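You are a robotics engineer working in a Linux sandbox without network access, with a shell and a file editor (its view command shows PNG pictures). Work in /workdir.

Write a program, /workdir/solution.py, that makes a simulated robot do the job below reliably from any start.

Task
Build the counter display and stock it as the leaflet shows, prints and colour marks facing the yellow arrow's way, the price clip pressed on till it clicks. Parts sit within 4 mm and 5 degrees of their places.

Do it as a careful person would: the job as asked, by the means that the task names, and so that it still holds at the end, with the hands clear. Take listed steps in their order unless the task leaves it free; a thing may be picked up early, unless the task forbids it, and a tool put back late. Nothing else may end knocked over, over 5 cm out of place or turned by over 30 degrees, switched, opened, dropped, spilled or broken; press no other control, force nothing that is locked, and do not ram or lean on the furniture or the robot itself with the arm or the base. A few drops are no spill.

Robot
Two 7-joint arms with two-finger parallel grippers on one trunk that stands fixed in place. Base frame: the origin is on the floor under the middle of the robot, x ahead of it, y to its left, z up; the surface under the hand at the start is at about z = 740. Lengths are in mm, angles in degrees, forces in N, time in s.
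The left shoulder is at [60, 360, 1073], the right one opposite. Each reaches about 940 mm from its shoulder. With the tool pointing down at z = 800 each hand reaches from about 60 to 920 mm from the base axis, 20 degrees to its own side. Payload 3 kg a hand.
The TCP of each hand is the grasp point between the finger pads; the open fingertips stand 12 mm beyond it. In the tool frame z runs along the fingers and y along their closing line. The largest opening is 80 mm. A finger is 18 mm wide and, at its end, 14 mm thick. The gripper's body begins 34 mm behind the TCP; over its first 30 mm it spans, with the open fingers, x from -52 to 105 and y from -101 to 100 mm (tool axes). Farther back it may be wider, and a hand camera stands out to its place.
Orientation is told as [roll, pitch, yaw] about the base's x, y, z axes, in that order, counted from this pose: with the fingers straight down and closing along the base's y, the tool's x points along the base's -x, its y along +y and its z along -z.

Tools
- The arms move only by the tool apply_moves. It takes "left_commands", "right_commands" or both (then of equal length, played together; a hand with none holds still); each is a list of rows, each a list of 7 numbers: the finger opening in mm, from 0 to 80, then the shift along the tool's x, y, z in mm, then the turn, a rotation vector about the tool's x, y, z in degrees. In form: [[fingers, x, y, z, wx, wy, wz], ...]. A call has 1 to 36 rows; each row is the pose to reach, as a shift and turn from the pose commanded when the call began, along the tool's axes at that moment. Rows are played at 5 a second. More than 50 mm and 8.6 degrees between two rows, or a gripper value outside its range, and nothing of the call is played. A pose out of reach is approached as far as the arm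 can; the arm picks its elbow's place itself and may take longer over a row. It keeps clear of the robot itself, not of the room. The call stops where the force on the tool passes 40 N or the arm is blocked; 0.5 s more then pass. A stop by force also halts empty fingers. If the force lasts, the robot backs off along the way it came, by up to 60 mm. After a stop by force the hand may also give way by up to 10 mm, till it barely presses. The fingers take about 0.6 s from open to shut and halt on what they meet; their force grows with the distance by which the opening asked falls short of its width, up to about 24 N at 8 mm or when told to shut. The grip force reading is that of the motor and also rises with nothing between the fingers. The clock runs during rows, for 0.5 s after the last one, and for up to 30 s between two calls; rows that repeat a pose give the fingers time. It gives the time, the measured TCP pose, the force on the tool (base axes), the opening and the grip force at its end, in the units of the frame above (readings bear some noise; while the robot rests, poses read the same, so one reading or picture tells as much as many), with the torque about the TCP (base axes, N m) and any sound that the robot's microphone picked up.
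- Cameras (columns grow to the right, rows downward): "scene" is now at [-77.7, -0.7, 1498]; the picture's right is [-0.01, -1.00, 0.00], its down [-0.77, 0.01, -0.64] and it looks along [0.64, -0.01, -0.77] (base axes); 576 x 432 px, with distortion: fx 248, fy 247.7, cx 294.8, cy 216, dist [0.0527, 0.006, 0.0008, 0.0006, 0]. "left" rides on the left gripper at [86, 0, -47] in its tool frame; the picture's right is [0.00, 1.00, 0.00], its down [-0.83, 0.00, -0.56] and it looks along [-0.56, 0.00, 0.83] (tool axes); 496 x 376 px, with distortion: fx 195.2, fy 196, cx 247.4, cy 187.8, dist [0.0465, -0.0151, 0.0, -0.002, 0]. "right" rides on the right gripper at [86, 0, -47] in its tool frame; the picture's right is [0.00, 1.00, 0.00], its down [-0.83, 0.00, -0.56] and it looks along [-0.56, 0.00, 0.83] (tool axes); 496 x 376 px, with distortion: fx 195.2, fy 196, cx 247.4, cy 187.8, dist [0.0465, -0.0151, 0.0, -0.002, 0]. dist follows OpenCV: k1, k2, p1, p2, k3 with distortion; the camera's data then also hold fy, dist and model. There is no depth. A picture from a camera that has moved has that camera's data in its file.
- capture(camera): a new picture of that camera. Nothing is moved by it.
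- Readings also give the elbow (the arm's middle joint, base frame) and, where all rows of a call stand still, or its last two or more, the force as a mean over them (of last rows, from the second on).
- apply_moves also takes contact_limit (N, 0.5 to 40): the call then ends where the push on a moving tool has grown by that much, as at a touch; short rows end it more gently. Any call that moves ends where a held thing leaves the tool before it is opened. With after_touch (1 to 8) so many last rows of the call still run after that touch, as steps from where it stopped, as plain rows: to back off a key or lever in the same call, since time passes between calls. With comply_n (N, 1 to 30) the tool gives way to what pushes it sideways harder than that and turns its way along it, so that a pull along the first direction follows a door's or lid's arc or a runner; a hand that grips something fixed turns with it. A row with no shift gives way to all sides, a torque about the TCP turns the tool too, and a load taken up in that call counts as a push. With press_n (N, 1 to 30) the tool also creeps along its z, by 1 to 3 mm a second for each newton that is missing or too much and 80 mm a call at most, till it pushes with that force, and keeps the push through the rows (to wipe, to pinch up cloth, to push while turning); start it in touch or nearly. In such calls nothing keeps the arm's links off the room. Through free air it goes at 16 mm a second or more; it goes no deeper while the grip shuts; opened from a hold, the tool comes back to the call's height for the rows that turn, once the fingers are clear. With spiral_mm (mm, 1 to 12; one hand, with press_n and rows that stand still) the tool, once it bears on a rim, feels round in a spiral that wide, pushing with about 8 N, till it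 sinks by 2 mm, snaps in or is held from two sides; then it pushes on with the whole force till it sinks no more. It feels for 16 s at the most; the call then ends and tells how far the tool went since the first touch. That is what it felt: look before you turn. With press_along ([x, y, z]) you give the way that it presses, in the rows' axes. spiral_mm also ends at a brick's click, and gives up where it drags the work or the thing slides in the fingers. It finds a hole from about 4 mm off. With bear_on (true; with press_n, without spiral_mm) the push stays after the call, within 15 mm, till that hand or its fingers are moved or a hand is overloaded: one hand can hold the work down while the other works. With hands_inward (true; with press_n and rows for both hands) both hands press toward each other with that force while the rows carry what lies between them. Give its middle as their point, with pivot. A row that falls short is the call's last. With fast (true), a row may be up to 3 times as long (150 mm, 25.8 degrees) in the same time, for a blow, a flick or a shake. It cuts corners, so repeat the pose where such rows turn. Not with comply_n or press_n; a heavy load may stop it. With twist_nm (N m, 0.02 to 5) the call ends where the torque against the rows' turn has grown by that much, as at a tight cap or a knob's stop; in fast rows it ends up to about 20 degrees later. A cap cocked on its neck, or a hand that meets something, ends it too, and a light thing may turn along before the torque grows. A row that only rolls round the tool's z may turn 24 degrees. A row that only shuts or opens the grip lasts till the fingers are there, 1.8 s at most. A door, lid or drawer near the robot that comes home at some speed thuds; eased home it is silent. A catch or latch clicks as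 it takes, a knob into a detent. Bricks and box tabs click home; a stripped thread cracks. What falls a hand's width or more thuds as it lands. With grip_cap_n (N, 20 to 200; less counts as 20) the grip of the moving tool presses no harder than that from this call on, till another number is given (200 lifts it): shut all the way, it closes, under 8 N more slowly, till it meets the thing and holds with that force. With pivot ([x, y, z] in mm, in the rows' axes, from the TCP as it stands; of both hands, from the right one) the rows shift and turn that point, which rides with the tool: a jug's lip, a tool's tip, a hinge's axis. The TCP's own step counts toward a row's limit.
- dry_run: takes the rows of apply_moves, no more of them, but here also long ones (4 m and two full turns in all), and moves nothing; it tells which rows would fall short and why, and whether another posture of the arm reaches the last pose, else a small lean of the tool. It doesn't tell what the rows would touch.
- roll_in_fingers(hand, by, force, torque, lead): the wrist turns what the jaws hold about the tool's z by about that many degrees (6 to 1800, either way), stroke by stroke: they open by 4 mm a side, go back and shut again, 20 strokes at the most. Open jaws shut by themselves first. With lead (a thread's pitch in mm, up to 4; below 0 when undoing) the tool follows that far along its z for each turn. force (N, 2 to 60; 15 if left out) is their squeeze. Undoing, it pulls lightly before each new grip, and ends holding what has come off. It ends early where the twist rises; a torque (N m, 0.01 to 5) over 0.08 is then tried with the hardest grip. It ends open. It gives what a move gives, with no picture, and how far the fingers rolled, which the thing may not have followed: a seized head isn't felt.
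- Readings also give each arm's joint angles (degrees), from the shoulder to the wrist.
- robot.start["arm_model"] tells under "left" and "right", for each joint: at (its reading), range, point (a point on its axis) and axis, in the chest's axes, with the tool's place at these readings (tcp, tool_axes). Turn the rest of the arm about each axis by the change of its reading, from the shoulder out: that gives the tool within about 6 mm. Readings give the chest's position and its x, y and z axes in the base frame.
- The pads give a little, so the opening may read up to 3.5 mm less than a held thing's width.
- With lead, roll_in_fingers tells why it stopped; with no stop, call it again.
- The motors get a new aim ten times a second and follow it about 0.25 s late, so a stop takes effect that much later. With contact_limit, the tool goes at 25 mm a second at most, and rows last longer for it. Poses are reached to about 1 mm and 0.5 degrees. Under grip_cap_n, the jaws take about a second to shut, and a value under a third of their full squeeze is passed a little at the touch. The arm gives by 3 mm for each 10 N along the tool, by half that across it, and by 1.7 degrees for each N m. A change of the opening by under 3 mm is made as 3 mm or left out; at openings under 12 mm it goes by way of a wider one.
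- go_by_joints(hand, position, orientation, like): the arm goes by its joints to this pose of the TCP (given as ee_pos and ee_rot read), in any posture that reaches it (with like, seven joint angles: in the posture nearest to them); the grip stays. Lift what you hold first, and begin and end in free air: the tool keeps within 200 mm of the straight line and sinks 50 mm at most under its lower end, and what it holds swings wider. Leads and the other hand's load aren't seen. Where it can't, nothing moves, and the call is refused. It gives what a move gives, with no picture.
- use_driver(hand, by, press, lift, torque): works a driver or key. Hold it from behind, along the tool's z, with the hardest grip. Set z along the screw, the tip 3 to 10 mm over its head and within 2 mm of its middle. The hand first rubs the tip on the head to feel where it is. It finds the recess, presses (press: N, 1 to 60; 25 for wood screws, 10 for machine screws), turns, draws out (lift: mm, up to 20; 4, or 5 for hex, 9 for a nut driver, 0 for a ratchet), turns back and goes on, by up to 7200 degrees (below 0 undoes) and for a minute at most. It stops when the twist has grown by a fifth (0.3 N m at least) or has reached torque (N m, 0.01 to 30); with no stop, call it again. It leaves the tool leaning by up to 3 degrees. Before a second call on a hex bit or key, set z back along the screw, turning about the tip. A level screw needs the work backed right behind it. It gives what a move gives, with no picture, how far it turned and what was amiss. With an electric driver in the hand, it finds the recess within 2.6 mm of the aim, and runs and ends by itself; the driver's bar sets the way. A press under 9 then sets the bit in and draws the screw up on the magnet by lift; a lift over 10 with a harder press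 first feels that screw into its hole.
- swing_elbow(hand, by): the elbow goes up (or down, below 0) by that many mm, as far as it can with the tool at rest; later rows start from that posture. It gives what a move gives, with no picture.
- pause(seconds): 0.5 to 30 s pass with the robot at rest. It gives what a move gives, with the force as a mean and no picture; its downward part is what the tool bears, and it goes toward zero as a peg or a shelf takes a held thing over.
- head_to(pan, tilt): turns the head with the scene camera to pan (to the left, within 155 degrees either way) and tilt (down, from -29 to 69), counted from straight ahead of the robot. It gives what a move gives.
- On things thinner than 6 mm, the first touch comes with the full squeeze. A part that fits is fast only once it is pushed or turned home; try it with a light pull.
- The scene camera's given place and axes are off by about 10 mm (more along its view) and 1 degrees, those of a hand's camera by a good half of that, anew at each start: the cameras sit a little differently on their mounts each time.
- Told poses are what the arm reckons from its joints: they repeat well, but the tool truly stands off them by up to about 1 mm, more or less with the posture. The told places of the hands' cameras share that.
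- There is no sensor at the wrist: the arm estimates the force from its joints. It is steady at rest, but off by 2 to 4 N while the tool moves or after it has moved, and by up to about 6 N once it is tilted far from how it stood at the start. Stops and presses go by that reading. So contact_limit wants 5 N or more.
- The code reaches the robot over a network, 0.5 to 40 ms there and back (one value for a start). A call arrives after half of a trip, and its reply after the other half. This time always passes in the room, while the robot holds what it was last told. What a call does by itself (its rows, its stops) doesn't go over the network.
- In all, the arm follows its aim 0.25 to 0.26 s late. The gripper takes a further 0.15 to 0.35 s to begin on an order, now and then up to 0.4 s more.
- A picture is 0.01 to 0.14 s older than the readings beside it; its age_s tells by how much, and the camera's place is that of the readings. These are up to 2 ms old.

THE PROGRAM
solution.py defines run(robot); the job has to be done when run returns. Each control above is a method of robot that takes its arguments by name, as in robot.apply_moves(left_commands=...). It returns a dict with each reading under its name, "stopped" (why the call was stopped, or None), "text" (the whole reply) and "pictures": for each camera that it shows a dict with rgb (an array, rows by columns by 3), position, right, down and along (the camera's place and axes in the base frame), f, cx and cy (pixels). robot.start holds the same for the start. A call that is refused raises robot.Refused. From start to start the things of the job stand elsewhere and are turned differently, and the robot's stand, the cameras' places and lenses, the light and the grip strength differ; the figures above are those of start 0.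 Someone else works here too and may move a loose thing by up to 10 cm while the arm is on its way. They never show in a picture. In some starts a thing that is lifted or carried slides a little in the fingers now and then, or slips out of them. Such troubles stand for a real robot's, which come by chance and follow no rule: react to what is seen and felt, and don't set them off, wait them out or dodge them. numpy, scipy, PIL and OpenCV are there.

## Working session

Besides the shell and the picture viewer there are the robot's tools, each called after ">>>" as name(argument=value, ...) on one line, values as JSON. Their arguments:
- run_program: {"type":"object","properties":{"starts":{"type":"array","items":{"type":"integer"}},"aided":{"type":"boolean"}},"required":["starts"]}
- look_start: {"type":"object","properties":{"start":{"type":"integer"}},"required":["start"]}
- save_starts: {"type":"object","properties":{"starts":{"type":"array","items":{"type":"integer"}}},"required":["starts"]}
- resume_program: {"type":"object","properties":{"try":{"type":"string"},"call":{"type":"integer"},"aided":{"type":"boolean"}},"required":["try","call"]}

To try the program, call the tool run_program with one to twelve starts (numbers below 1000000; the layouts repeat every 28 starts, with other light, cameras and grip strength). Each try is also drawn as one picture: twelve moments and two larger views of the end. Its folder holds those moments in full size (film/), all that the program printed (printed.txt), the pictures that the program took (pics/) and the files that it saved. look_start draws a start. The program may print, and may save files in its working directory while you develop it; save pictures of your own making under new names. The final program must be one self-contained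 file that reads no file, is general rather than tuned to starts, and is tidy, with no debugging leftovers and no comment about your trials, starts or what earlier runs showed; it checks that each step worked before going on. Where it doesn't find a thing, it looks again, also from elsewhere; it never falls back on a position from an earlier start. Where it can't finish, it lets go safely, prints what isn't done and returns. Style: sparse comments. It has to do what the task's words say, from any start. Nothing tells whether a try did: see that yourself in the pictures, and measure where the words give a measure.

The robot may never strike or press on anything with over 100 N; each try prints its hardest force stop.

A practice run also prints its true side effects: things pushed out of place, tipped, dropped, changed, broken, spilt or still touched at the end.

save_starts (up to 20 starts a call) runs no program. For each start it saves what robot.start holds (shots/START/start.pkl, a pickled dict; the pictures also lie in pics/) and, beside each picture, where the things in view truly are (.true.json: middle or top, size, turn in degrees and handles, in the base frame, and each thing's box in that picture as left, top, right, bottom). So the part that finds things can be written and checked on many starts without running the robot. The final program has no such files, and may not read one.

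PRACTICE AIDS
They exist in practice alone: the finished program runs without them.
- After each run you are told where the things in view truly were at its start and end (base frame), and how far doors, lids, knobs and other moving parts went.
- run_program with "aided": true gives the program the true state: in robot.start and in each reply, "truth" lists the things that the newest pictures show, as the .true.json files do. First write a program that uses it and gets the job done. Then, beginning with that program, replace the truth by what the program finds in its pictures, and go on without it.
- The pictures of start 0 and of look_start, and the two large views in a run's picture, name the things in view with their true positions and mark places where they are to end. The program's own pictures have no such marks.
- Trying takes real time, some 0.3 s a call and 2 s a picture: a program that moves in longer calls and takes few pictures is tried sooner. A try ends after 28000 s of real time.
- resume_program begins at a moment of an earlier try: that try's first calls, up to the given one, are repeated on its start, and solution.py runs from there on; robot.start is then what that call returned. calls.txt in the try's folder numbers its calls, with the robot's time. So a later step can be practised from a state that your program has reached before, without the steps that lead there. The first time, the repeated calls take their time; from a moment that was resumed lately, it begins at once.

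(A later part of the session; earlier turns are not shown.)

```bash
cd /workdir && sed -n 1,330p src/i_hands.py; cat src/z_run.py; grep -n "def freedoms" -A32 src/*.py
```

```text
# ---------------------------------------------------------------- picking up and putting in

Seat = collections.namedtuple('Seat', 'goal depth hosts play hook aside', defaults=(0, 0))
HOVER = 20.0
LIGHT_GRIP, FULL_GRIP = 20, 200
FIRMLY = (0.5, 0.3, 0.5, 0.4, 0.5, 0.4)
RETRIES = ((0, 0), (0, 0), (0, 1.1), (0, -1.1), (1.1, 0), (-1.1, 0), (0, 2.1), (0, -2.1), (1.3, 1.3), (-1.3, -1.3),
           (1.3, -1.3), (-1.3, 1.3), (0, 3.1), (0, -3.1))


class Handler(Planner):
    """Picks things up and sets them down, looking before and after."""

    home = None

    def nearby(self, thing, views):
        """What shares a holder with a thing and stands close to it, as far as these views show it."""
        return [t for t in self.things if t is not thing and thing.host and thing.host in (t, t.host)
                and np.linalg.norm(t.middle - thing.middle) < t.shape.radius + thing.shape.radius + 30
                and any(view.inside(view.project(t.corners)).mean() > 0.3 for view in views)]

    def recheck(self, thing, views):
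        """Brings a thing's pose up to date; it has to be about where it was."""
        before = thing.pose
        evidence = [Evidence(view, [t for t in self.things if t is not thing]) for view in views]
        things = [thing, *self.nearby(thing, views)]
        support, _ = fit(views, things, self.freedoms(things), self.things, (6, 3))[thing]
        log('  recheck',thing.name,'%.2f'%support,untwist(inv(before)@thing.pose))
        reviewed, thing.reviewed = thing.reviewed, False
        if reviewed and support < 0.25:
            thing.pose = before
            return
        if not thing.host and not thing.askew:
            stay, found = self.rate(thing, thing.pose, evidence, False), self.search(thing, evidence, (thing.middle, 130))
            if found.merit > 1.3 * stay.merit + 50 and np.linalg.norm(thing.at(found.pose).middle - thing.middle) > 4:
                thing.pose, support = found.pose, 0
        if support < 0.25 or apart(before, thing.pose)[0] > 9:
            raise Moved(thing, 'is not where it was')
        if not thing.host and gap_between(blocks_of([thing]), blocks_of([self.base]), 120) < 100:
            self.check_base(views)

    def lower(self, arm, pose, slow, limit, up=UP):
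        """Goes down to a pose, gently within some spans of height above it. Gives the height left."""
        heights, height = [], (arm.aim - pose)[:3, 3] @ up
        while height > 0:
            gentle = any(low < height < high + 3 for low, high in slow)
            height = max(0, height - (1.2 if gentle else 4.5))
            heights.append(height)
        self.move(arm, *(shifted(pose, h * up) for h in heights), rest=0, bearing=True, contact_limit=limit)
        return (arm.pose - pose)[:3, 3] @ up

    def approach(self, thing, arm, grasp, pick):
        """Brings the open fingers just over a thing, by a last look at it. Gives the pose of the grasp."""
        spin = inv(thing.pose) @ pick
        pose = pick @ grasp.pose
        over = shifted(pose, 50 * way_up(pose))
        self.make_room(arm, [pose, over])
        self.fingers(arm, grasp.opening, grip_cap_n=FULL_GRIP)
        self.travel(arm, over, rest=2)
        self.recheck(thing, [self.picture(arm)])
        thing.pose = thing.pose @ spin
        pose = thing.pose @ grasp.pose
        self.move(arm, shifted(pose, 27 * way_up(pose)), rest=0)
        return pose

    def grip(self, thing, arm, grasp, pick):
        pose = self.approach(thing, arm, grasp, pick)
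        up = way_up(pose)
        if grasp.touch:
            left = self.lower(arm, shifted(pose, -3.5 * up), [(0, 14)], 5, up) - 3.5
            self.move(arm, shifted(pose, max(left + 1, -1) * up), bearing=True)
        else:
            left = self.lower(arm, pose, [(10, 24)], 8, up)
        if left > 2.5 or (grasp.width and not self.close_on(thing, arm, grasp)):
            arm.misses.append(pose)
            self.move(arm, shifted(pose, 50 * up))
            raise Moved(thing, 'could not be reached by the fingers' if left > 2.5 else 'was not between the fingers')
        self.home = thing.pose

    def close_on(self, thing, arm, grasp):
        """Shuts the fingers, and opens them again if they don't meet the width expected."""
        self.fingers(arm, 0)
        if abs(arm.opening - grasp.width + 0.5) > min(4.5, 1 + grasp.width / 4):
            self.fingers(arm, grasp.opening)
            return False
        # The jaws centre and square what they hold, and squash what is hollow.
        slip = untwist(inv(arm.pose) @ thing.pose @ grasp.pose) * [1, 0, 1, 0, 1, 0]
        arm.held, arm.grip, arm.width = thing, twist(slip) @ inv(grasp.pose), arm.opening
        if thing.hollow and abs(grasp.pose[:3, 1] @ (thing.shape.high - thing.shape.low)) < grasp.width + 1:
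            squash = np.clip(1 - (arm.opening + 0.6) / grasp.width, 0, 0.05)
            thing.shape = joined((thing.usual, np.diag([*(1 - squash * abs(grasp.pose[:3, 1])), 1])))
        thing.host, thing.askew = None, False
        arm.settle(arm.pose)
        return True

    def lift(self, arm):
        self.move(arm, raised(arm.aim, 14), step=4, rest=0, contact_limit=20)

    def let_go(self, arm, opening):
        if arm.held:
            arm.release()
            self.fingers(arm, opening)
        self.move(arm, raised(arm.aim, 22), step=12, rest=0, contact_limit=12)
        self.move(arm, raised(arm.aim, 28), rest=2)

    def watch(self, arm, final):
        """Brings the other hand's camera to where it sees the foot of the held thing from the side, if it can."""
        thing = arm.held
        low, high = thing.shape.low, thing.shape.high
        points = grid_of(thing.pose, *np.c_[low, (low + high) / 2, high][:2], [low[2] - 10, low[2] + 15])
        keep_off = [arm.hand(final, 80), arm.hand(raised(final, 70), 80), thing.at(final @ arm.grip)]
        try:
            self.aim_at(self.other(arm), points, 180 + 0.25 * thing.shape.radius, azimuth=heading(arm.pose[:, 1]),
                        dip=36, either=True, extra=self.body(arm), keep_off=keep_off)
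            return [self.other(arm)]
        except Trouble:
            log('  no watcher')
            return []

    def fit_held(self, arm, views):
        """Fits the held thing from several guesses of how it has slid; it has slid only if that fits plainly better."""
        thing = arm.held
        others = [t for t in self.things if t is not thing]
        evidence = [Evidence(view, others) for view in views]
        area = sum(e.gain(thing)[1] for e in evidence) + 200

        def rate(pose, sigma, radii, tries):
            trial = thing.at(pose)
            support, _ = fit(views, [trial], [Free([trial], sigma, arm.pose)], others, radii, tries)[trial]
            gained, covered = sum(e.gain(trial) for e in evidence)
            shift, tilt = apart(thing.pose, trial.pose)
            doubt = 0.003 * np.hypot(shift, tilt) + min(tilt, 4.5) * 1.2 / thing.shape.radius + 0.05 * (tries > 0)
            merit = support * min(1, 0.6 + 0.5 * covered / area) + gained / area - doubt
            return Find(merit, gained / area, support, trial.pose)

        finds = [rate(thing.pose, FIRMLY, (3, 2.5), 0)]
        near = [(0, down, 0) for down in range(-4, 21, 4)] + [(3, 0, 0), (-3, 0, 0), (0, 2, 4), (0, 2, -4)]
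        for slides in (near, itertools.product((0, 5, -5), (-10, 0, 5, 10, 16), (0, 8, -8, 18, -18))):
            finds += [rate(raised(arm.pose @ twist([aside, 0, 0, 0, turn, 0]) @ arm.grip, -down),
                           (2, 0.4, 2, 0.6, 2.5, 0.6), (10, 4, 2.5), 100) for aside, down, turn in slides]
            best = max(finds, key=lambda find: find.merit)
            if best.support > 0.4:
                break
        log('  held still %.2f %.2f %.2f slid %.2f %.2f %.2f'%(*finds[0][:3],*max(finds[1:],key=lambda f:f[0])[:3]),untwist(inv(arm.pose)@max(finds[1:],key=lambda f:f[0])[3]@inv(thing.pose)@arm.pose))
        if best.support > 0.2:
            thing.pose = best.pose

    def sight(self, arm, hosts, views):
        """Finds how a thing lies in the fingers and how its hosts stand. Gives the most that any has shifted."""
        thing = arm.held
        before = {t: t.corners for t in (thing, *hosts)}
        log_before=thing.pose
        wobbles = [Free([view], [1, 1, 1, 0.15, 0.15, 0.15]) for view in views if view.camera != arm.name]
        if hosts:
            fit(views, hosts, [*self.freedoms(hosts), *wobbles], self.things, (9, 4))
        self.fit_held(arm, views)
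        held = Free([thing], FIRMLY, arm.pose)
        r=fit(views, [thing, *hosts], [held, *self.freedoms(hosts), *wobbles], self.things, (3, 2.5), 0)
        arm.grip = inv(arm.pose) @ thing.pose
        log('  sight',thing.name,untwist(inv(arm.pose)@thing.pose@inv(log_before)@arm.pose),' '.join('%s %.2f/%d'%(t.name[:7],*q) for t,q in r.items()))
        if hosts:
            self.check_base(views)
        return max(np.linalg.norm(t.corners - corners, axis=1).max() for t, corners in before.items())

    def press_home(self, arm):
        """Pushes harder and harder till there is a click, which may also come as the push eases."""
        start = arm.aim
        while not self.clicked() and arm.force[2] < 28 and arm.aim[2, 3] > start[2, 3] - 17:
            self.move(arm, raised(arm.aim, -2), bearing=True)
        while not self.clicked() and arm.aim[2, 3] < start[2, 3] + 3:
            self.move(arm, raised(arm.aim, 2), bearing=True)
        return self.clicked()

    def clicked(self):
        return any('snap' in sound or 'click' in sound for sound in self.sounds)

    def descend(self, arm, seat, hand):
        """Lowers a held thing into its seat. One with a hook first lays its long leg against what it hangs on."""
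        if seat.hook:
            self.move(arm, hand(seat.depth + 9, -2.5), rest=0)
            if self.lower(arm, hand(seat.hook, -2.5), [(0, 9)], 8) > 2.5:
                return False
            self.move(arm, hand(seat.hook, 0.5), step=1, bearing=True)
        else:
            self.move(arm, hand(seat.depth + 9), rest=0)
        self.sounds.clear()
        left = self.lower(arm, hand(-2, 0.5 if seat.hook else 0), [(seat.depth - 3, seat.depth + 3), (0, 3)], 8) - 2
        log('  lowered',arm.held.name,'left %.1f'%left)
        if arm.held is self.clip:
            return self.clicked() or (left < 5 and self.press_home(arm))
        return left < 5

    def sits(self, thing, seat, slack=1.0):
        """Whether a thing is in its seat, as far as it is known."""
        off = abs(untwist(inv(seat.goal()) @ thing.pose))
        if thing.round:
            off[3:] = np.degrees(np.arccos(min(1, thing.pose[2, 2]))), 0, 0
        log('  sits',thing.name,off)
        return np.linalg.norm(off[:3]) < 3.8 * slack and off[3:].max() < (7 if thing in self.wings else 4.5) * slack

    def turned(self, arm, grasp):
        """Whether a card has turned far in the fingers."""
        return arm.held.card and apart(arm.held.pose @ grasp.pose, arm.pose)[1] > 11

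    def regrip(self, arm, grasp):
        """Stands a card on the table and grips it anew."""
        thing, obstacles = arm.held, self.obstacles(arm.held)
        arm.grip = inv(arm.pose) @ thing.pose
        spots = itertools.islice(self.free_spots(thing), 12)
        places = [spot @ frame(yaw=yaw) for spot in spots for yaw in range(0, 360, 45)]
        costs = [sum(self.access(arm, place @ pose, 12, obstacles) for pose in (grasp.pose, inv(arm.grip)))
                 for place in places]
        if min(costs, default=np.inf) == np.inf:
            raise Trouble(f'there is no room to grip the {thing.name} anew')
        place = places[np.argmin(costs)]
        log('  REGRIP',thing.name,pstr(place),untwist(arm.grip@grasp.pose))
        self.stand(arm, place)
        self.fingers(arm, grasp.width + 6)
        self.move(arm, place @ grasp.pose, step=4, contact_limit=10)
        self.fingers(arm, 0)
        arm.grip = inv(arm.pose) @ place
        self.lift(arm)

    def look_at_card(self, arm, grasp, goal):
        """Sees, high above its goal, whether a card hangs as it should, and puts that right."""
        for _ in range(3):
            self.travel(arm, arm.eased(at_height(goal @ grasp.pose, 1090)), rest=2)
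            self.fit_held(arm, [self.picture(arm)])
            if not self.turned(arm, grasp):
                return
            self.regrip(arm, grasp)
        raise Trouble(f'the {arm.held.name} keeps turning in the fingers')

    def insert(self, arm, grasp, seat, spin):
        thing = arm.held
        hosts = [t for t in seat.hosts if t in self.things]
        size = (thing.shape.high - thing.shape.low)[:2]
        lengthwise = frame(yaw=90 * size.argmax())
        along = across = end = 0
        as_taken = arm.grip

        def hand(lift, back=0):
            # A long part that was held up at one end is tried again with only that end moved.
            nudge = frame(along, across / (1 + abs(end)), 0, end * np.degrees(across / size.max()))
            return raised(seat.goal() @ lengthwise @ nudge @ inv(lengthwise) @ frame(0, back) @ spin, lift) @ inv(arm.grip)

        def hover():
            if thing.card:
                self.look_at_card(arm, grasp, seat.goal())
            self.make_room(arm, [hand(0), hand(seat.depth + HOVER)])
            self.travel(arm, hand(seat.depth + HOVER, seat.aside), rest=2)
            return self.watch(arm, hand(0)) + [arm]

        watchers = hover()
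        for number, (along, across) in enumerate(RETRIES):
            if number % 3 == 2 and thing.goods:
                arm.grip = as_taken
                arm.settle(arm.pose)
            for _ in range(3):
                shift = self.sight(arm, hosts, [self.picture(a) for a in watchers])
                rise = (thing.pose @ lengthwise)[2, 0] * size.max()
                if number and abs(rise) > 6:
                    end = np.sign(rise)
                if shift < 3:
                    break
                if self.turned(arm, grasp) or self.gap_to_other(arm, [hand(0), hand(seat.depth + HOVER)]) < 6:
                    log('  REHOVER')
                    watchers = hover()
                else:
                    self.move(arm, hand(seat.depth + HOVER), step=20, rest=2)
            if self.descend(arm, seat, hand):
                self.move(arm, raised(arm.pose, 0.3), rest=1, bearing=True)
                if thing is not self.clip:
                    self.sight(arm, hosts, [self.picture(a) for a in watchers])
                if thing is self.clip or self.sits(thing, seat, 2.1 if thing.goods else 1.4):
                    goal, play = seat.goal() @ spin, np.multiply(seat.play, [2, 2, 0, 1, 1, 1])
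                    off = np.clip(untwist(inv(goal) @ thing.pose), -play, play)
                    self.put(thing, goal @ twist(off), self.base, seat.play)
                    self.let_go(arm, grasp.opening)
                    return
            self.move(arm, raised(arm.aim, 4), step=2, rest=0, bearing=True)
            self.move(arm, at_height(arm.aim, hand(seat.depth + HOVER)[2, 3]), step=12, rest=2)
        raise Trouble(f'the {thing.name} does not go in')

    def stand(self, arm, place):
        """Lowers a held thing to a place, till it is borne."""
        thing = arm.held
        self.make_room(arm, [place @ inv(arm.grip)])
        self.travel(arm, raised(place, 25) @ inv(arm.grip), rest=2)
        self.sight(arm, [], [self.picture(arm)])
        self.move(arm, raised(place, 12) @ inv(arm.grip), rest=0)
        left = self.lower(arm, raised(place, -9) @ inv(arm.grip), [(0, 12)], 6) - 9
        log('  set down',thing.name,'left %.1f'%left)
        if left < -8.3:
            raise Trouble(f'nothing bears the {thing.name}')

    def set_down(self, arm, opening, place):
        self.stand(arm, place)
        self.put(arm.held, place)
        self.let_go(arm, opening)

    def hand_over(self, giver, opening, taker, grasp, meeting):
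        """One hand holds a thing in the air, and the other takes it by another grasp."""
        thing = giver.held
        self.travel(giver, meeting @ inv(giver.grip), rest=2)
        # Two full grips at once can crush a carton.
        squeeze = LIGHT_GRIP if thing.hollow else FULL_GRIP
        self.fingers(giver, 0, grip_cap_n=squeeze)
        self.fingers(taker, grasp.opening, grip_cap_n=squeeze)
        for _ in range(3):
            self.travel(taker, thing.pose @ grasp.pose @ frame(0, 0, -40), rest=2)
            view = self.picture(taker)
            self.sight(giver, [], [view, self.picture(giver)])
            view.pose, seen = view.told @ taker.mount, thing.at(thing.pose)
            r=fit([view], [seen], [Free([seen], [1.2, 1.2, 1.2, 0.3, 0.3, 0.3])], radii=(5, 2.5))
            log('  taker sees',untwist(inv(thing.pose)@seen.pose),r[seen])
            pose = seen.pose @ grasp.pose
            self.move(taker, pose @ frame(0, 0, -25), rest=0)
            if not self.move(taker, pose, step=4, contact_limit=6):
                thing.pose = seen.pose
                if self.close_on(thing, taker, grasp):
                    giver.release()
                    self.fingers(giver, opening)
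                    self.fingers(taker, 0, grip_cap_n=FULL_GRIP)
                    self.move(giver, giver.aim @ frame(0, 0, -50), step=12, rest=0)
                    return
            self.move(taker, pose @ frame(0, 0, -40), step=12)
        raise Trouble(f'the {thing.name} does not pass from hand to hand')


def run(robot):
    job = Job(robot)
    left = [thing for thing, _ in job.steps()]
    try:
        job.survey()
        for thing, seat in job.steps():
            job.install(thing, seat)
            left.remove(thing)
        left = job.inspect()
    except (Trouble, Moved, robot.Refused) as trouble:
        print(f'Stopped: {trouble}.')
    job.stand_down()
    print(f'Not in place: {", ".join(thing.name for thing in left)}.' if left else 'The display is built and stocked.')
src/g_survey.py:104:    def freedoms(self, things, scale=1.0):
src/g_survey.py-105-        """Each thing may move in its own way, and with what holds it."""
src/g_survey.py-106-        hosts = {t.host or t for t in things}
src/g_survey.py-107-        return ([on_table(self.with_contents(host), 2 * scale, scale) for host in self.things if host in hosts]
src/g_survey.py-108-                + [thing.freedom(scale) for thing in things if thing.host or thing.askew])
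src/g_survey.py-109-
src/g_survey.py-110-    def floor(self, places):
src/g_survey.py-111-        """The height of the table, or of a plate on it, at some places."""
src/g_survey.py-112-        heights = np.full(len(places), TABLE)
src/g_survey.py-113-        for thing in (self.rack, self.tray, self.base):
src/g_survey.py-114-            if thing in self.things:
src/g_survey.py-115-                local = apply(inv(thing.pose), np.c_[places, heights])[:, :2]
src/g_survey.py-116-                over = (abs(local - thing.shape.centres[0, :2]) < thing.shape.halves[0, :2] + 7).all(1)
src/g_survey.py-117-                heights[over] = TABLE + 2 * thing.shape.halves[0, 2]
src/g_survey.py-118-        return heights
src/g_survey.py-119-
src/g_survey.py-120-    def rate(self, thing, pose, evidence, rough=True):
src/g_survey.py-121-        """Fits a thing from a guess, and tells how well the pictures bear it out."""
src/g_survey.py-122-        trial = thing.at(pose)
src/g_survey.py-123-        views = [e.view for e in evidence if e.view.inside(e.view.project(trial.middle), -40)] or [evidence[0].view]
src/g_survey.py-124-        near = [t for t in self.things if t is not thing
src/g_survey.py-125-                and np.linalg.norm(t.middle - trial.middle) < t.shape.radius + thing.shape.radius + 120]
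src/g_survey.py-126-        if rough:
src/g_survey.py-127-            fit(views, [trial], [loosely(trial, 6, 7, thing.askew)], near, (8, 3), 200)
src/g_survey.py-128-        support, count = fit(views, [trial], [loosely(trial, 1, 1, thing.askew)], near, (2.5,), 0)[trial]
src/g_survey.py-129-        gained, area = sum(e.gain(trial) for e in evidence)
src/g_survey.py-130-        return Find(max(gained + 14 * (support - 0.2) * count, 0) * support, gained / (area + 20), support, trial.pose)
src/g_survey.py-131-
src/g_survey.py-132-    def turnings(self, thing, pose, evidence):
src/g_survey.py-133-        """How well each way round fits a thing in this place, the best first."""
src/g_survey.py-134-        return sorted((self.rate(thing, p, evidence, False) for p in thing.alike(pose)), key=lambda find: -find.merit)
src/g_survey.py-135-
src/g_survey.py-136-    def search(self, thing, evidence, where=ANYWHERE, guesses=(), floor=None):
```

```bash
cd /workdir && ls -d runs/* 2>/dev/null | tail -5; ls | head -80; d=$(ls -d */051_start142* 051_start142* 2>/dev/null | head -1); echo $d; tail -22 $d/printed.txt | cut -c1-200; grep -n "def freedom" -A12 src/b_models.py src/a_geom.py src/c_vision.py; grep -n "def put" -A8 src/*.py
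```

```text
runs/051_start154
runs/051_start156
runs/051_start178
runs/051_start188
runs/052_start156
an.py
ba.py
base0.py
build.py
cal0.pkl
cfg.py
cross_all.txt
dev.py
devrun.py
devstate.py
ed.py
fallen.py
final_try1.py
final_try2.py
fp.py
kin.py
kk.sh
last.py
layouts.txt
lg.sh
lint.py
meas.py
o0.txt
o1.txt
o2.txt
pics
replay.py
runs
shots
solution.py
src
src_bak1
src_bak2
src_bak3
src_bak4
src_bak5
start0
surveys.txt
t1.pkl
t1.py
t10.py
t11.py
t12.py
t13.py
t14.py
t15.py
t16.py
t17.py
t18.py
t19.py
t2.py
t20.py
t21.py
t22.py
t23.py
t24.py
t25.py
t26.py
t27.py
t28.py
t29.py
t3.py
t30.py
t31.py
t32.py
t33.py
t34.py
t35.py
t36.py
t37.py
t38.py
t39.py
t4.py
t40.py
t41.py
t42.py
t43.py
t44.py
t45.py
runs/051_start142
src/g_survey.py:92:    def put(self, thing, pose, host=None, play=None):
src/g_survey.py-93-        thing.pose, thing.host, thing.play = pose, host, play
src/g_survey.py-94-        thing.askew = thing.examined = False
src/g_survey.py-95-        if thing not in self.things:
src/g_survey.py-96-            self.things.append(thing)
src/g_survey.py-97-
src/g_survey.py-98-    def forget(self, *things):
src/g_survey.py-99-        self.things = [t for t in self.things if t not in things]
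src/g_survey.py-100-
--
src/j_job.py:199:    def put_back(self):
src/j_job.py-200-        for arm in self.arms:
src/j_job.py-201-            if arm.held:
src/j_job.py-202-                self.set_down(arm, min(80, arm.width + 14), self.home)
src/j_job.py-203-
src/j_job.py-204-    def install(self, thing, seat):
src/j_job.py-205-        """Gets a thing into its seat. After a setback, what is in doubt is looked for before the next go."""
src/j_job.py-206-        hold = doubted = None
src/j_job.py-207-        troubles, self.base.reviewed = 0, False
```

```bash
cd /workdir && tail -24 runs/051_start142/printed.txt | cut -c1-260; grep -n "freedom\b" -r src | head; grep -n "def freedom" -B2 -A12 src/*.py | sed -n 1,40p; grep -n "^class Free" -A30 src/*.py; grep -n "^def fit" -A60 src/c_vision.py
```

```text
src/g_survey.py:51:    def freedom(self, scale=1.0):
src/g_survey.py:108:                + [thing.freedom(scale) for thing in things if thing.host or thing.askew])
src/g_survey.py-49-        return Part('', joined((self.shape, frame()), *((t.shape, pose) for t, pose in contents.items())), keys)
src/g_survey.py-50-
src/g_survey.py:51:    def freedom(self, scale=1.0):
src/g_survey.py-52-        """How it may have moved: within its play where something holds it, else along the top it stands on."""
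src/g_survey.py-53-        if self.host:
src/g_survey.py-54-            return Free([self], np.multiply(self.play, scale))
src/g_survey.py-55-        return loosely(self, 2 * scale, 1.5 * scale, self.askew)
src/g_survey.py-56-
src/g_survey.py-57-
src/g_survey.py-58-def all_parts():
src/g_survey.py-59-    half, flip = frame(yaw=180), frame(pitch=180)
src/g_survey.py-60-    quarters = [frame(yaw=yaw) for yaw in (90, 180, 270)]
src/g_survey.py-61-    flat = ON_SIDES[:2]
src/g_survey.py-62-    parts = [Part('base', base_shape(), ['yellow'], twins=quarters), Part('rack', rack_shape()), Part('tray', tray_shape()),
src/g_survey.py-63-             Part('leaflet', leaflet_shape()), Part('brace', brace_shape(), ['wood'], flat, [flip]),
--
src/g_survey.py-102-        return [thing] + [t for t in self.things if t.host is thing]
src/g_survey.py-103-
src/g_survey.py:104:    def freedoms(self, things, scale=1.0):
src/g_survey.py-105-        """Each thing may move in its own way, and with what holds it."""
src/g_survey.py-106-        hosts = {t.host or t for t in things}
src/g_survey.py-107-        return ([on_table(self.with_contents(host), 2 * scale, scale) for host in self.things if host in hosts]
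src/g_survey.py-108-                + [thing.freedom(scale) for thing in things if thing.host or thing.askew])
src/g_survey.py-109-
src/g_survey.py-110-    def floor(self, places):
src/g_survey.py-111-        """The height of the table, or of a plate on it, at some places."""
src/g_survey.py-112-        heights = np.full(len(places), TABLE)
src/g_survey.py-113-        for thing in (self.rack, self.tray, self.base):
src/g_survey.py-114-            if thing in self.things:
src/g_survey.py-115-                local = apply(inv(thing.pose), np.c_[places, heights])[:, :2]
src/g_survey.py-116-                over = (abs(local - thing.shape.centres[0, :2]) < thing.shape.halves[0, :2] + 7).all(1)
src/c_vision.py:179:class Free:
src/c_vision.py-180-    """A small motion that a fit may give to things or views: about one frame, or each about its own."""
src/c_vision.py-181-
src/c_vision.py-182-    def __init__(self, members, sigma, about=None):
src/c_vision.py-183-        self.members, self.about = list(members), about
src/c_vision.py-184-        self.axes = np.flatnonzero(sigma)
src/c_vision.py-185-        self.sigma = np.array(sigma, float)[self.axes]
src/c_vision.py-186-        self.value = np.zeros(6)
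src/c_vision.py-187-        self.spread = np.array(sigma, float)
src/c_vision.py-188-
src/c_vision.py-189-    def move(self, pose, value):
src/c_vision.py-190-        if self.about is None:
src/c_vision.py-191-            return pose @ twist(value)
src/c_vision.py-192-        return self.about @ twist(value) @ inv(self.about) @ pose
src/c_vision.py-193-
src/c_vision.py-194-
src/c_vision.py-195-def on_table(things, shift, turn, about=None):
src/c_vision.py-196-    return Free(things, [shift, shift, 0, 0, 0, turn], frame(*(things[0].middle if about is None else about)))
src/c_vision.py-197-
src/c_vision.py-198-
src/c_vision.py-199-def loosely(thing, shift, turn, askew):
src/c_vision.py-200-    return Free([thing], [shift, shift, shift * askew, turn * askew, turn * askew, turn], frame(*thing.middle))
src/c_vision.py-201-
src/c_vision.py-202-
src/c_vision.py-203-def fit(views, things, frees, others=(), radii=(8, 3), tries=400):
src/c_vision.py-204-    """Moves the frees' members till the things' edges lie on the pictures'. Gives each thing's support."""
src/c_vision.py-205-    others = [t for t in others if t not in things]
src/c_vision.py-206-    first = {m: m.pose for m in [*views, *things, *(m for f in frees for m in f.members)]}
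src/c_vision.py-207-    slots = np.cumsum([0] + [len(f.axes) for f in frees])
src/c_vision.py-208-    sigma = np.concatenate([f.sigma for f in frees] + [[]])
src/c_vision.py-209-
203:def fit(views, things, frees, others=(), radii=(8, 3), tries=400):
204-    """Moves the frees' members till the things' edges lie on the pictures'. Gives each thing's support."""
205-    others = [t for t in others if t not in things]
206-    first = {m: m.pose for m in [*views, *things, *(m for f in frees for m in f.members)]}
207-    slots = np.cumsum([0] + [len(f.axes) for f in frees])
208-    sigma = np.concatenate([f.sigma for f in frees] + [[]])
209-
210-    def pose_of(member, state):
211-        pose = first[member]
212-        for free, start in zip(frees, slots):
213-            if member in free.members:
214-                value = np.zeros(6)
215-                value[free.axes] = (state * sigma)[start:start + len(free.axes)]
216-                pose = free.move(pose, value)
217-        return pose
218-
219-    def slopes(edges, state):
220-        out = np.zeros((len(edges.owner), len(state)))
221-        for number in np.unique(edges.owner):
222-            rows, thing = np.flatnonzero(edges.owner == number), things[number]
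223-            for free, start in zip(frees, slots):
224-                if thing in free.members or edges.view in free.members:
225-                    for k in range(start, start + len(free.axes)):
226-                        nudged = state.copy()
227-                        nudged[k] += 0.02 / sigma[k]
228-                        pixels = edges.view.project(apply(pose_of(thing, nudged), edges.local[rows]),
229-                                                    pose_of(edges.view, nudged))
230-                        out[rows, k] = ((pixels - edges.pixels[rows]) * edges.normal[rows]).sum(1) * sigma[k] / 0.02
231-        return out
232-
233-    state = np.zeros(len(sigma))
234-    for stage, radius in enumerate(radii):
235-        sets = [Edges(view, things, others, radius, 5 if radius > 6 else 3.5) for view in views]
236-        strength, place = np.vstack([e.strength for e in sets]), np.vstack([e.place for e in sets])
237-        jacobian = np.vstack([slopes(e, state) for e in sets])
238-        starts = [np.zeros(len(state))]
239-        if stage == 0 and tries and len(state) and len(strength):
240-            starts += promising(jacobian, strength, tries)
241-        step, match, information = max((settle(jacobian, strength, place, state, s, radius) for s in starts),
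242-                                       key=lambda r: r[1].sum() - 2 * ((state + r[0]) ** 2).sum())
243-        state = state + step
244-        for member in first:
245-            member.pose = pose_of(member, state)
246-    spread = np.sqrt(np.diag(np.linalg.inv(information))) * sigma
247-    for free, start in zip(frees, slots):
248-        free.value[free.axes] = (state * sigma)[start:start + len(free.axes)]
249-        free.spread[free.axes] = spread[start:start + len(free.axes)]
250-    owner = np.concatenate([e.owner for e in sets])
251-    return {t: (match[owner == i].sum() / ((owner == i).sum() + 3), int((owner == i).sum()))
252-            for i, t in enumerate(things)}
253-
254-
255-def crosswise(views, things, others):
256-    """The support of the edges that run along the first thing's x or along its y, whichever is less."""
257-    sets = [Edges(view, things, [t for t in others if t not in things], 2.5) for view in views]
258-    match = np.concatenate([(e.strength * np.exp(-0.5 * (e.place / 0.8) ** 2)).max(1, initial=0) for e in sets])
259-    runs = (np.vstack([e.along for e in sets]) @ things[0].pose[:3, :2]) ** 2
260-    return ((match @ runs + 10) / (runs.sum(0) + 20)).min()
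261-
262-
263-def promising(jacobian, strength, tries):
```

```bash
cd /workdir && ls runs/051_start142 | head -30; cat lg.sh; ./lg.sh 051_start142 220 | tail -24
```

```text
calls.txt
film
film.png
log.txt
p000.pkl
p001.pkl
p002.pkl
p003.pkl
p004.pkl
p005.pkl
p006.pkl
p007.pkl
p008.pkl
p009.pkl
p010.pkl
p011.pkl
p012.pkl
p013.pkl
p014.pkl
p015.pkl
p016.pkl
p017.pkl
p018.pkl
p019.pkl
p020.pkl
p021.pkl
p022.pkl
p023.pkl
p024.pkl
p025.pkl
#!/bin/bash
f=$(ls -d runs/$1*)/log.txt
grep -v -E "^#[0-9]+ (dry every|capture)" $f | awk '/dry.*short/{n++; next} {if(n){print "  (" n " short dry runs)"; n=0}} !/^#/ || /stopped|heard|short|swing|go_by/' | sed -E "s/\{'contact_limit': ([0-9]+)\} stopped in (row [0-9]+).*/cl\1 STOP \2/; s/array//g; s/  +/ /g" | cut -c1-${2:-190}
 sits topper [0.2 0.1 1.6 1.7 0. 0. ]
== step 50 inspect call 616
#624 go_by l t1026 n0 [430.4, 570.0, 1140.3] [0.0, 0.0, 0.1] w 80.0 F [1.4, 0.7, 0.7] {'hand': 'left'} 
 inspect base 0.31/301 brace 0.00/0 header 0.58/329 near win 0.58/84 far wing 0.64/82 topper 0.78/101 cream ti 0.53/355 lip balm 0.69/402 serum ti 0.69/425 clip 0.59/194 pink cre 0.68/169 green cr 0.64/172 yellow c 0.55/
 sits clip [0.4 0.4 1. 0.4 0.2 0. ]
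 sits near wing [0.1 0.1 0.8 0.1 0.1 0.3]
 sits far wing [0.4 0.9 0. 0.3 0. 0.1]
 sits brace [1.2 0.1 0.5 0.7 0.2 0.3]
 sits lip balm tier [0.4 1.4 0.3 0.2 0.2 0.2]
 sits serum tier [0.7 0.9 0.3 0. 0.2 0.4]
 sits cream tier [0.2 0.8 1. 5.1 0. 0. ]
 sits pink cream [1.3 1.6 0.1 5.2 0.7 1.1]
 sits green cream [0.7 1.1 0.8 5.8 0.2 0.5]
 sits yellow cream [0.1 0.6 0.3 5.1 0.2 0.3]
 sits pink serum [0.4 0.6 0.2 0.6 0. 0. ]
 sits green serum [1.1 0.4 0.5 0.7 0. 0. ]
 sits yellow serum [0.8 0.1 0.4 0.8 0. 0. ]
 sits pink lip balm [0.4 0.1 0.5 0.6 0.4 0.2]
 sits green lip balm [0.8 0.8 0.1 0.5 0.2 0.4]
 sits yellow lip balm [0.8 0.2 0.5 0.2 0.3 0.5]
 sits header [0.4 1. 0.4 0.3 0.4 0.3]
 sits topper [0.2 0.6 1.2 2.4 0.1 0.2]
NOTE inspect ['green cream']
DONE
```

```bash
cd /workdir && cat replay.py | head -70; cat build.py
```

```text
from dev import *
class Stop(Exception): pass
def replayer(run):
    P=pics(run); st=dict(ld(int(run.split('start')[1])%28)); st.update(P[0]['read']); J=Job(Fake(st)); it=iter(P)
    def picture(arm):
        p=next(it); assert p['cam']==arm.name,(p['cam'],arm.name)
        for a in J.arms: a.read(p['read'])
        o=J.other(arm); return View(p,arm.name,arm.mount,[arm.hand(),o.hand(),o.forearm(o.joints)],J.table)
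    J.picture=picture; J.move=J.travel=J.aim_at=lambda *a,**k:None
    return J
def final_pics(run):
    """pictures of a final-build run as dev-like dicts (the other hand is put far away)"""
    s0=ld(0); out={}
    for f in sorted(glob.glob(f'/workdir/runs/{run}/pics/*.json')):
        n,cam=f.split('/')[-1][:-5].split('_')[:2]
        if cam not in('left','right') or n=='000': continue
        p=json.load(open(f)); p['rgb']=cv2.imread(f[:-5]+'.png')[...,::-1].copy(); p['cam']=cam
        T=camera_pose(p)@inv(inv(tpose(s0,cam))@camera_pose(s0['pictures'][cam])); o='left' if cam=='right' else 'right'
        r={k:v for k,v in s0.items() if k not in('pictures',)}; r[cam+'_ee_pos']=T[:3,3]; r[cam+'_ee_rot']=Rotation.from_matrix((T@DOWN)[:3,:3]).as_euler('xyz',degrees=True); r[o+'_ee_pos']=[300,900*(1 if o=='left' else -1),1400]
        p['read']=r; p['tool']=T; out[int(n)]=p
    return out
def final_survey(run):
    global pics
    P=final_pics(run); pics=lambda _:list(P.values()); J=replayer(run); J.survey(); return J,P
def view_of(J,p,opening=80):
    a=getattr(J,p['cam']); return View(p,a.name,a.mount,[a.hand(p['tool'],opening)],J.table)
import sys,glob,re
src=''.join(open(f).read() for f in sorted(glob.glob('/workdir/src/[a-y]_*.py')))
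if len(sys.argv)>1: src+=open('/workdir/devrun.py').read()+''.join(open(f).read() for f in sys.argv[1:])
else:
    src+=open('/workdir/src/z_run.py').read()
    src=re.sub(r'(?m)^ *log[(_].*\n','',src); src=re.sub(r'(?m)^( *)r=',r'\1',src)
open('/workdir/solution.py','w').write(src); compile(src,'solution.py','exec'); print(len(src.split('\n')),'lines')
```

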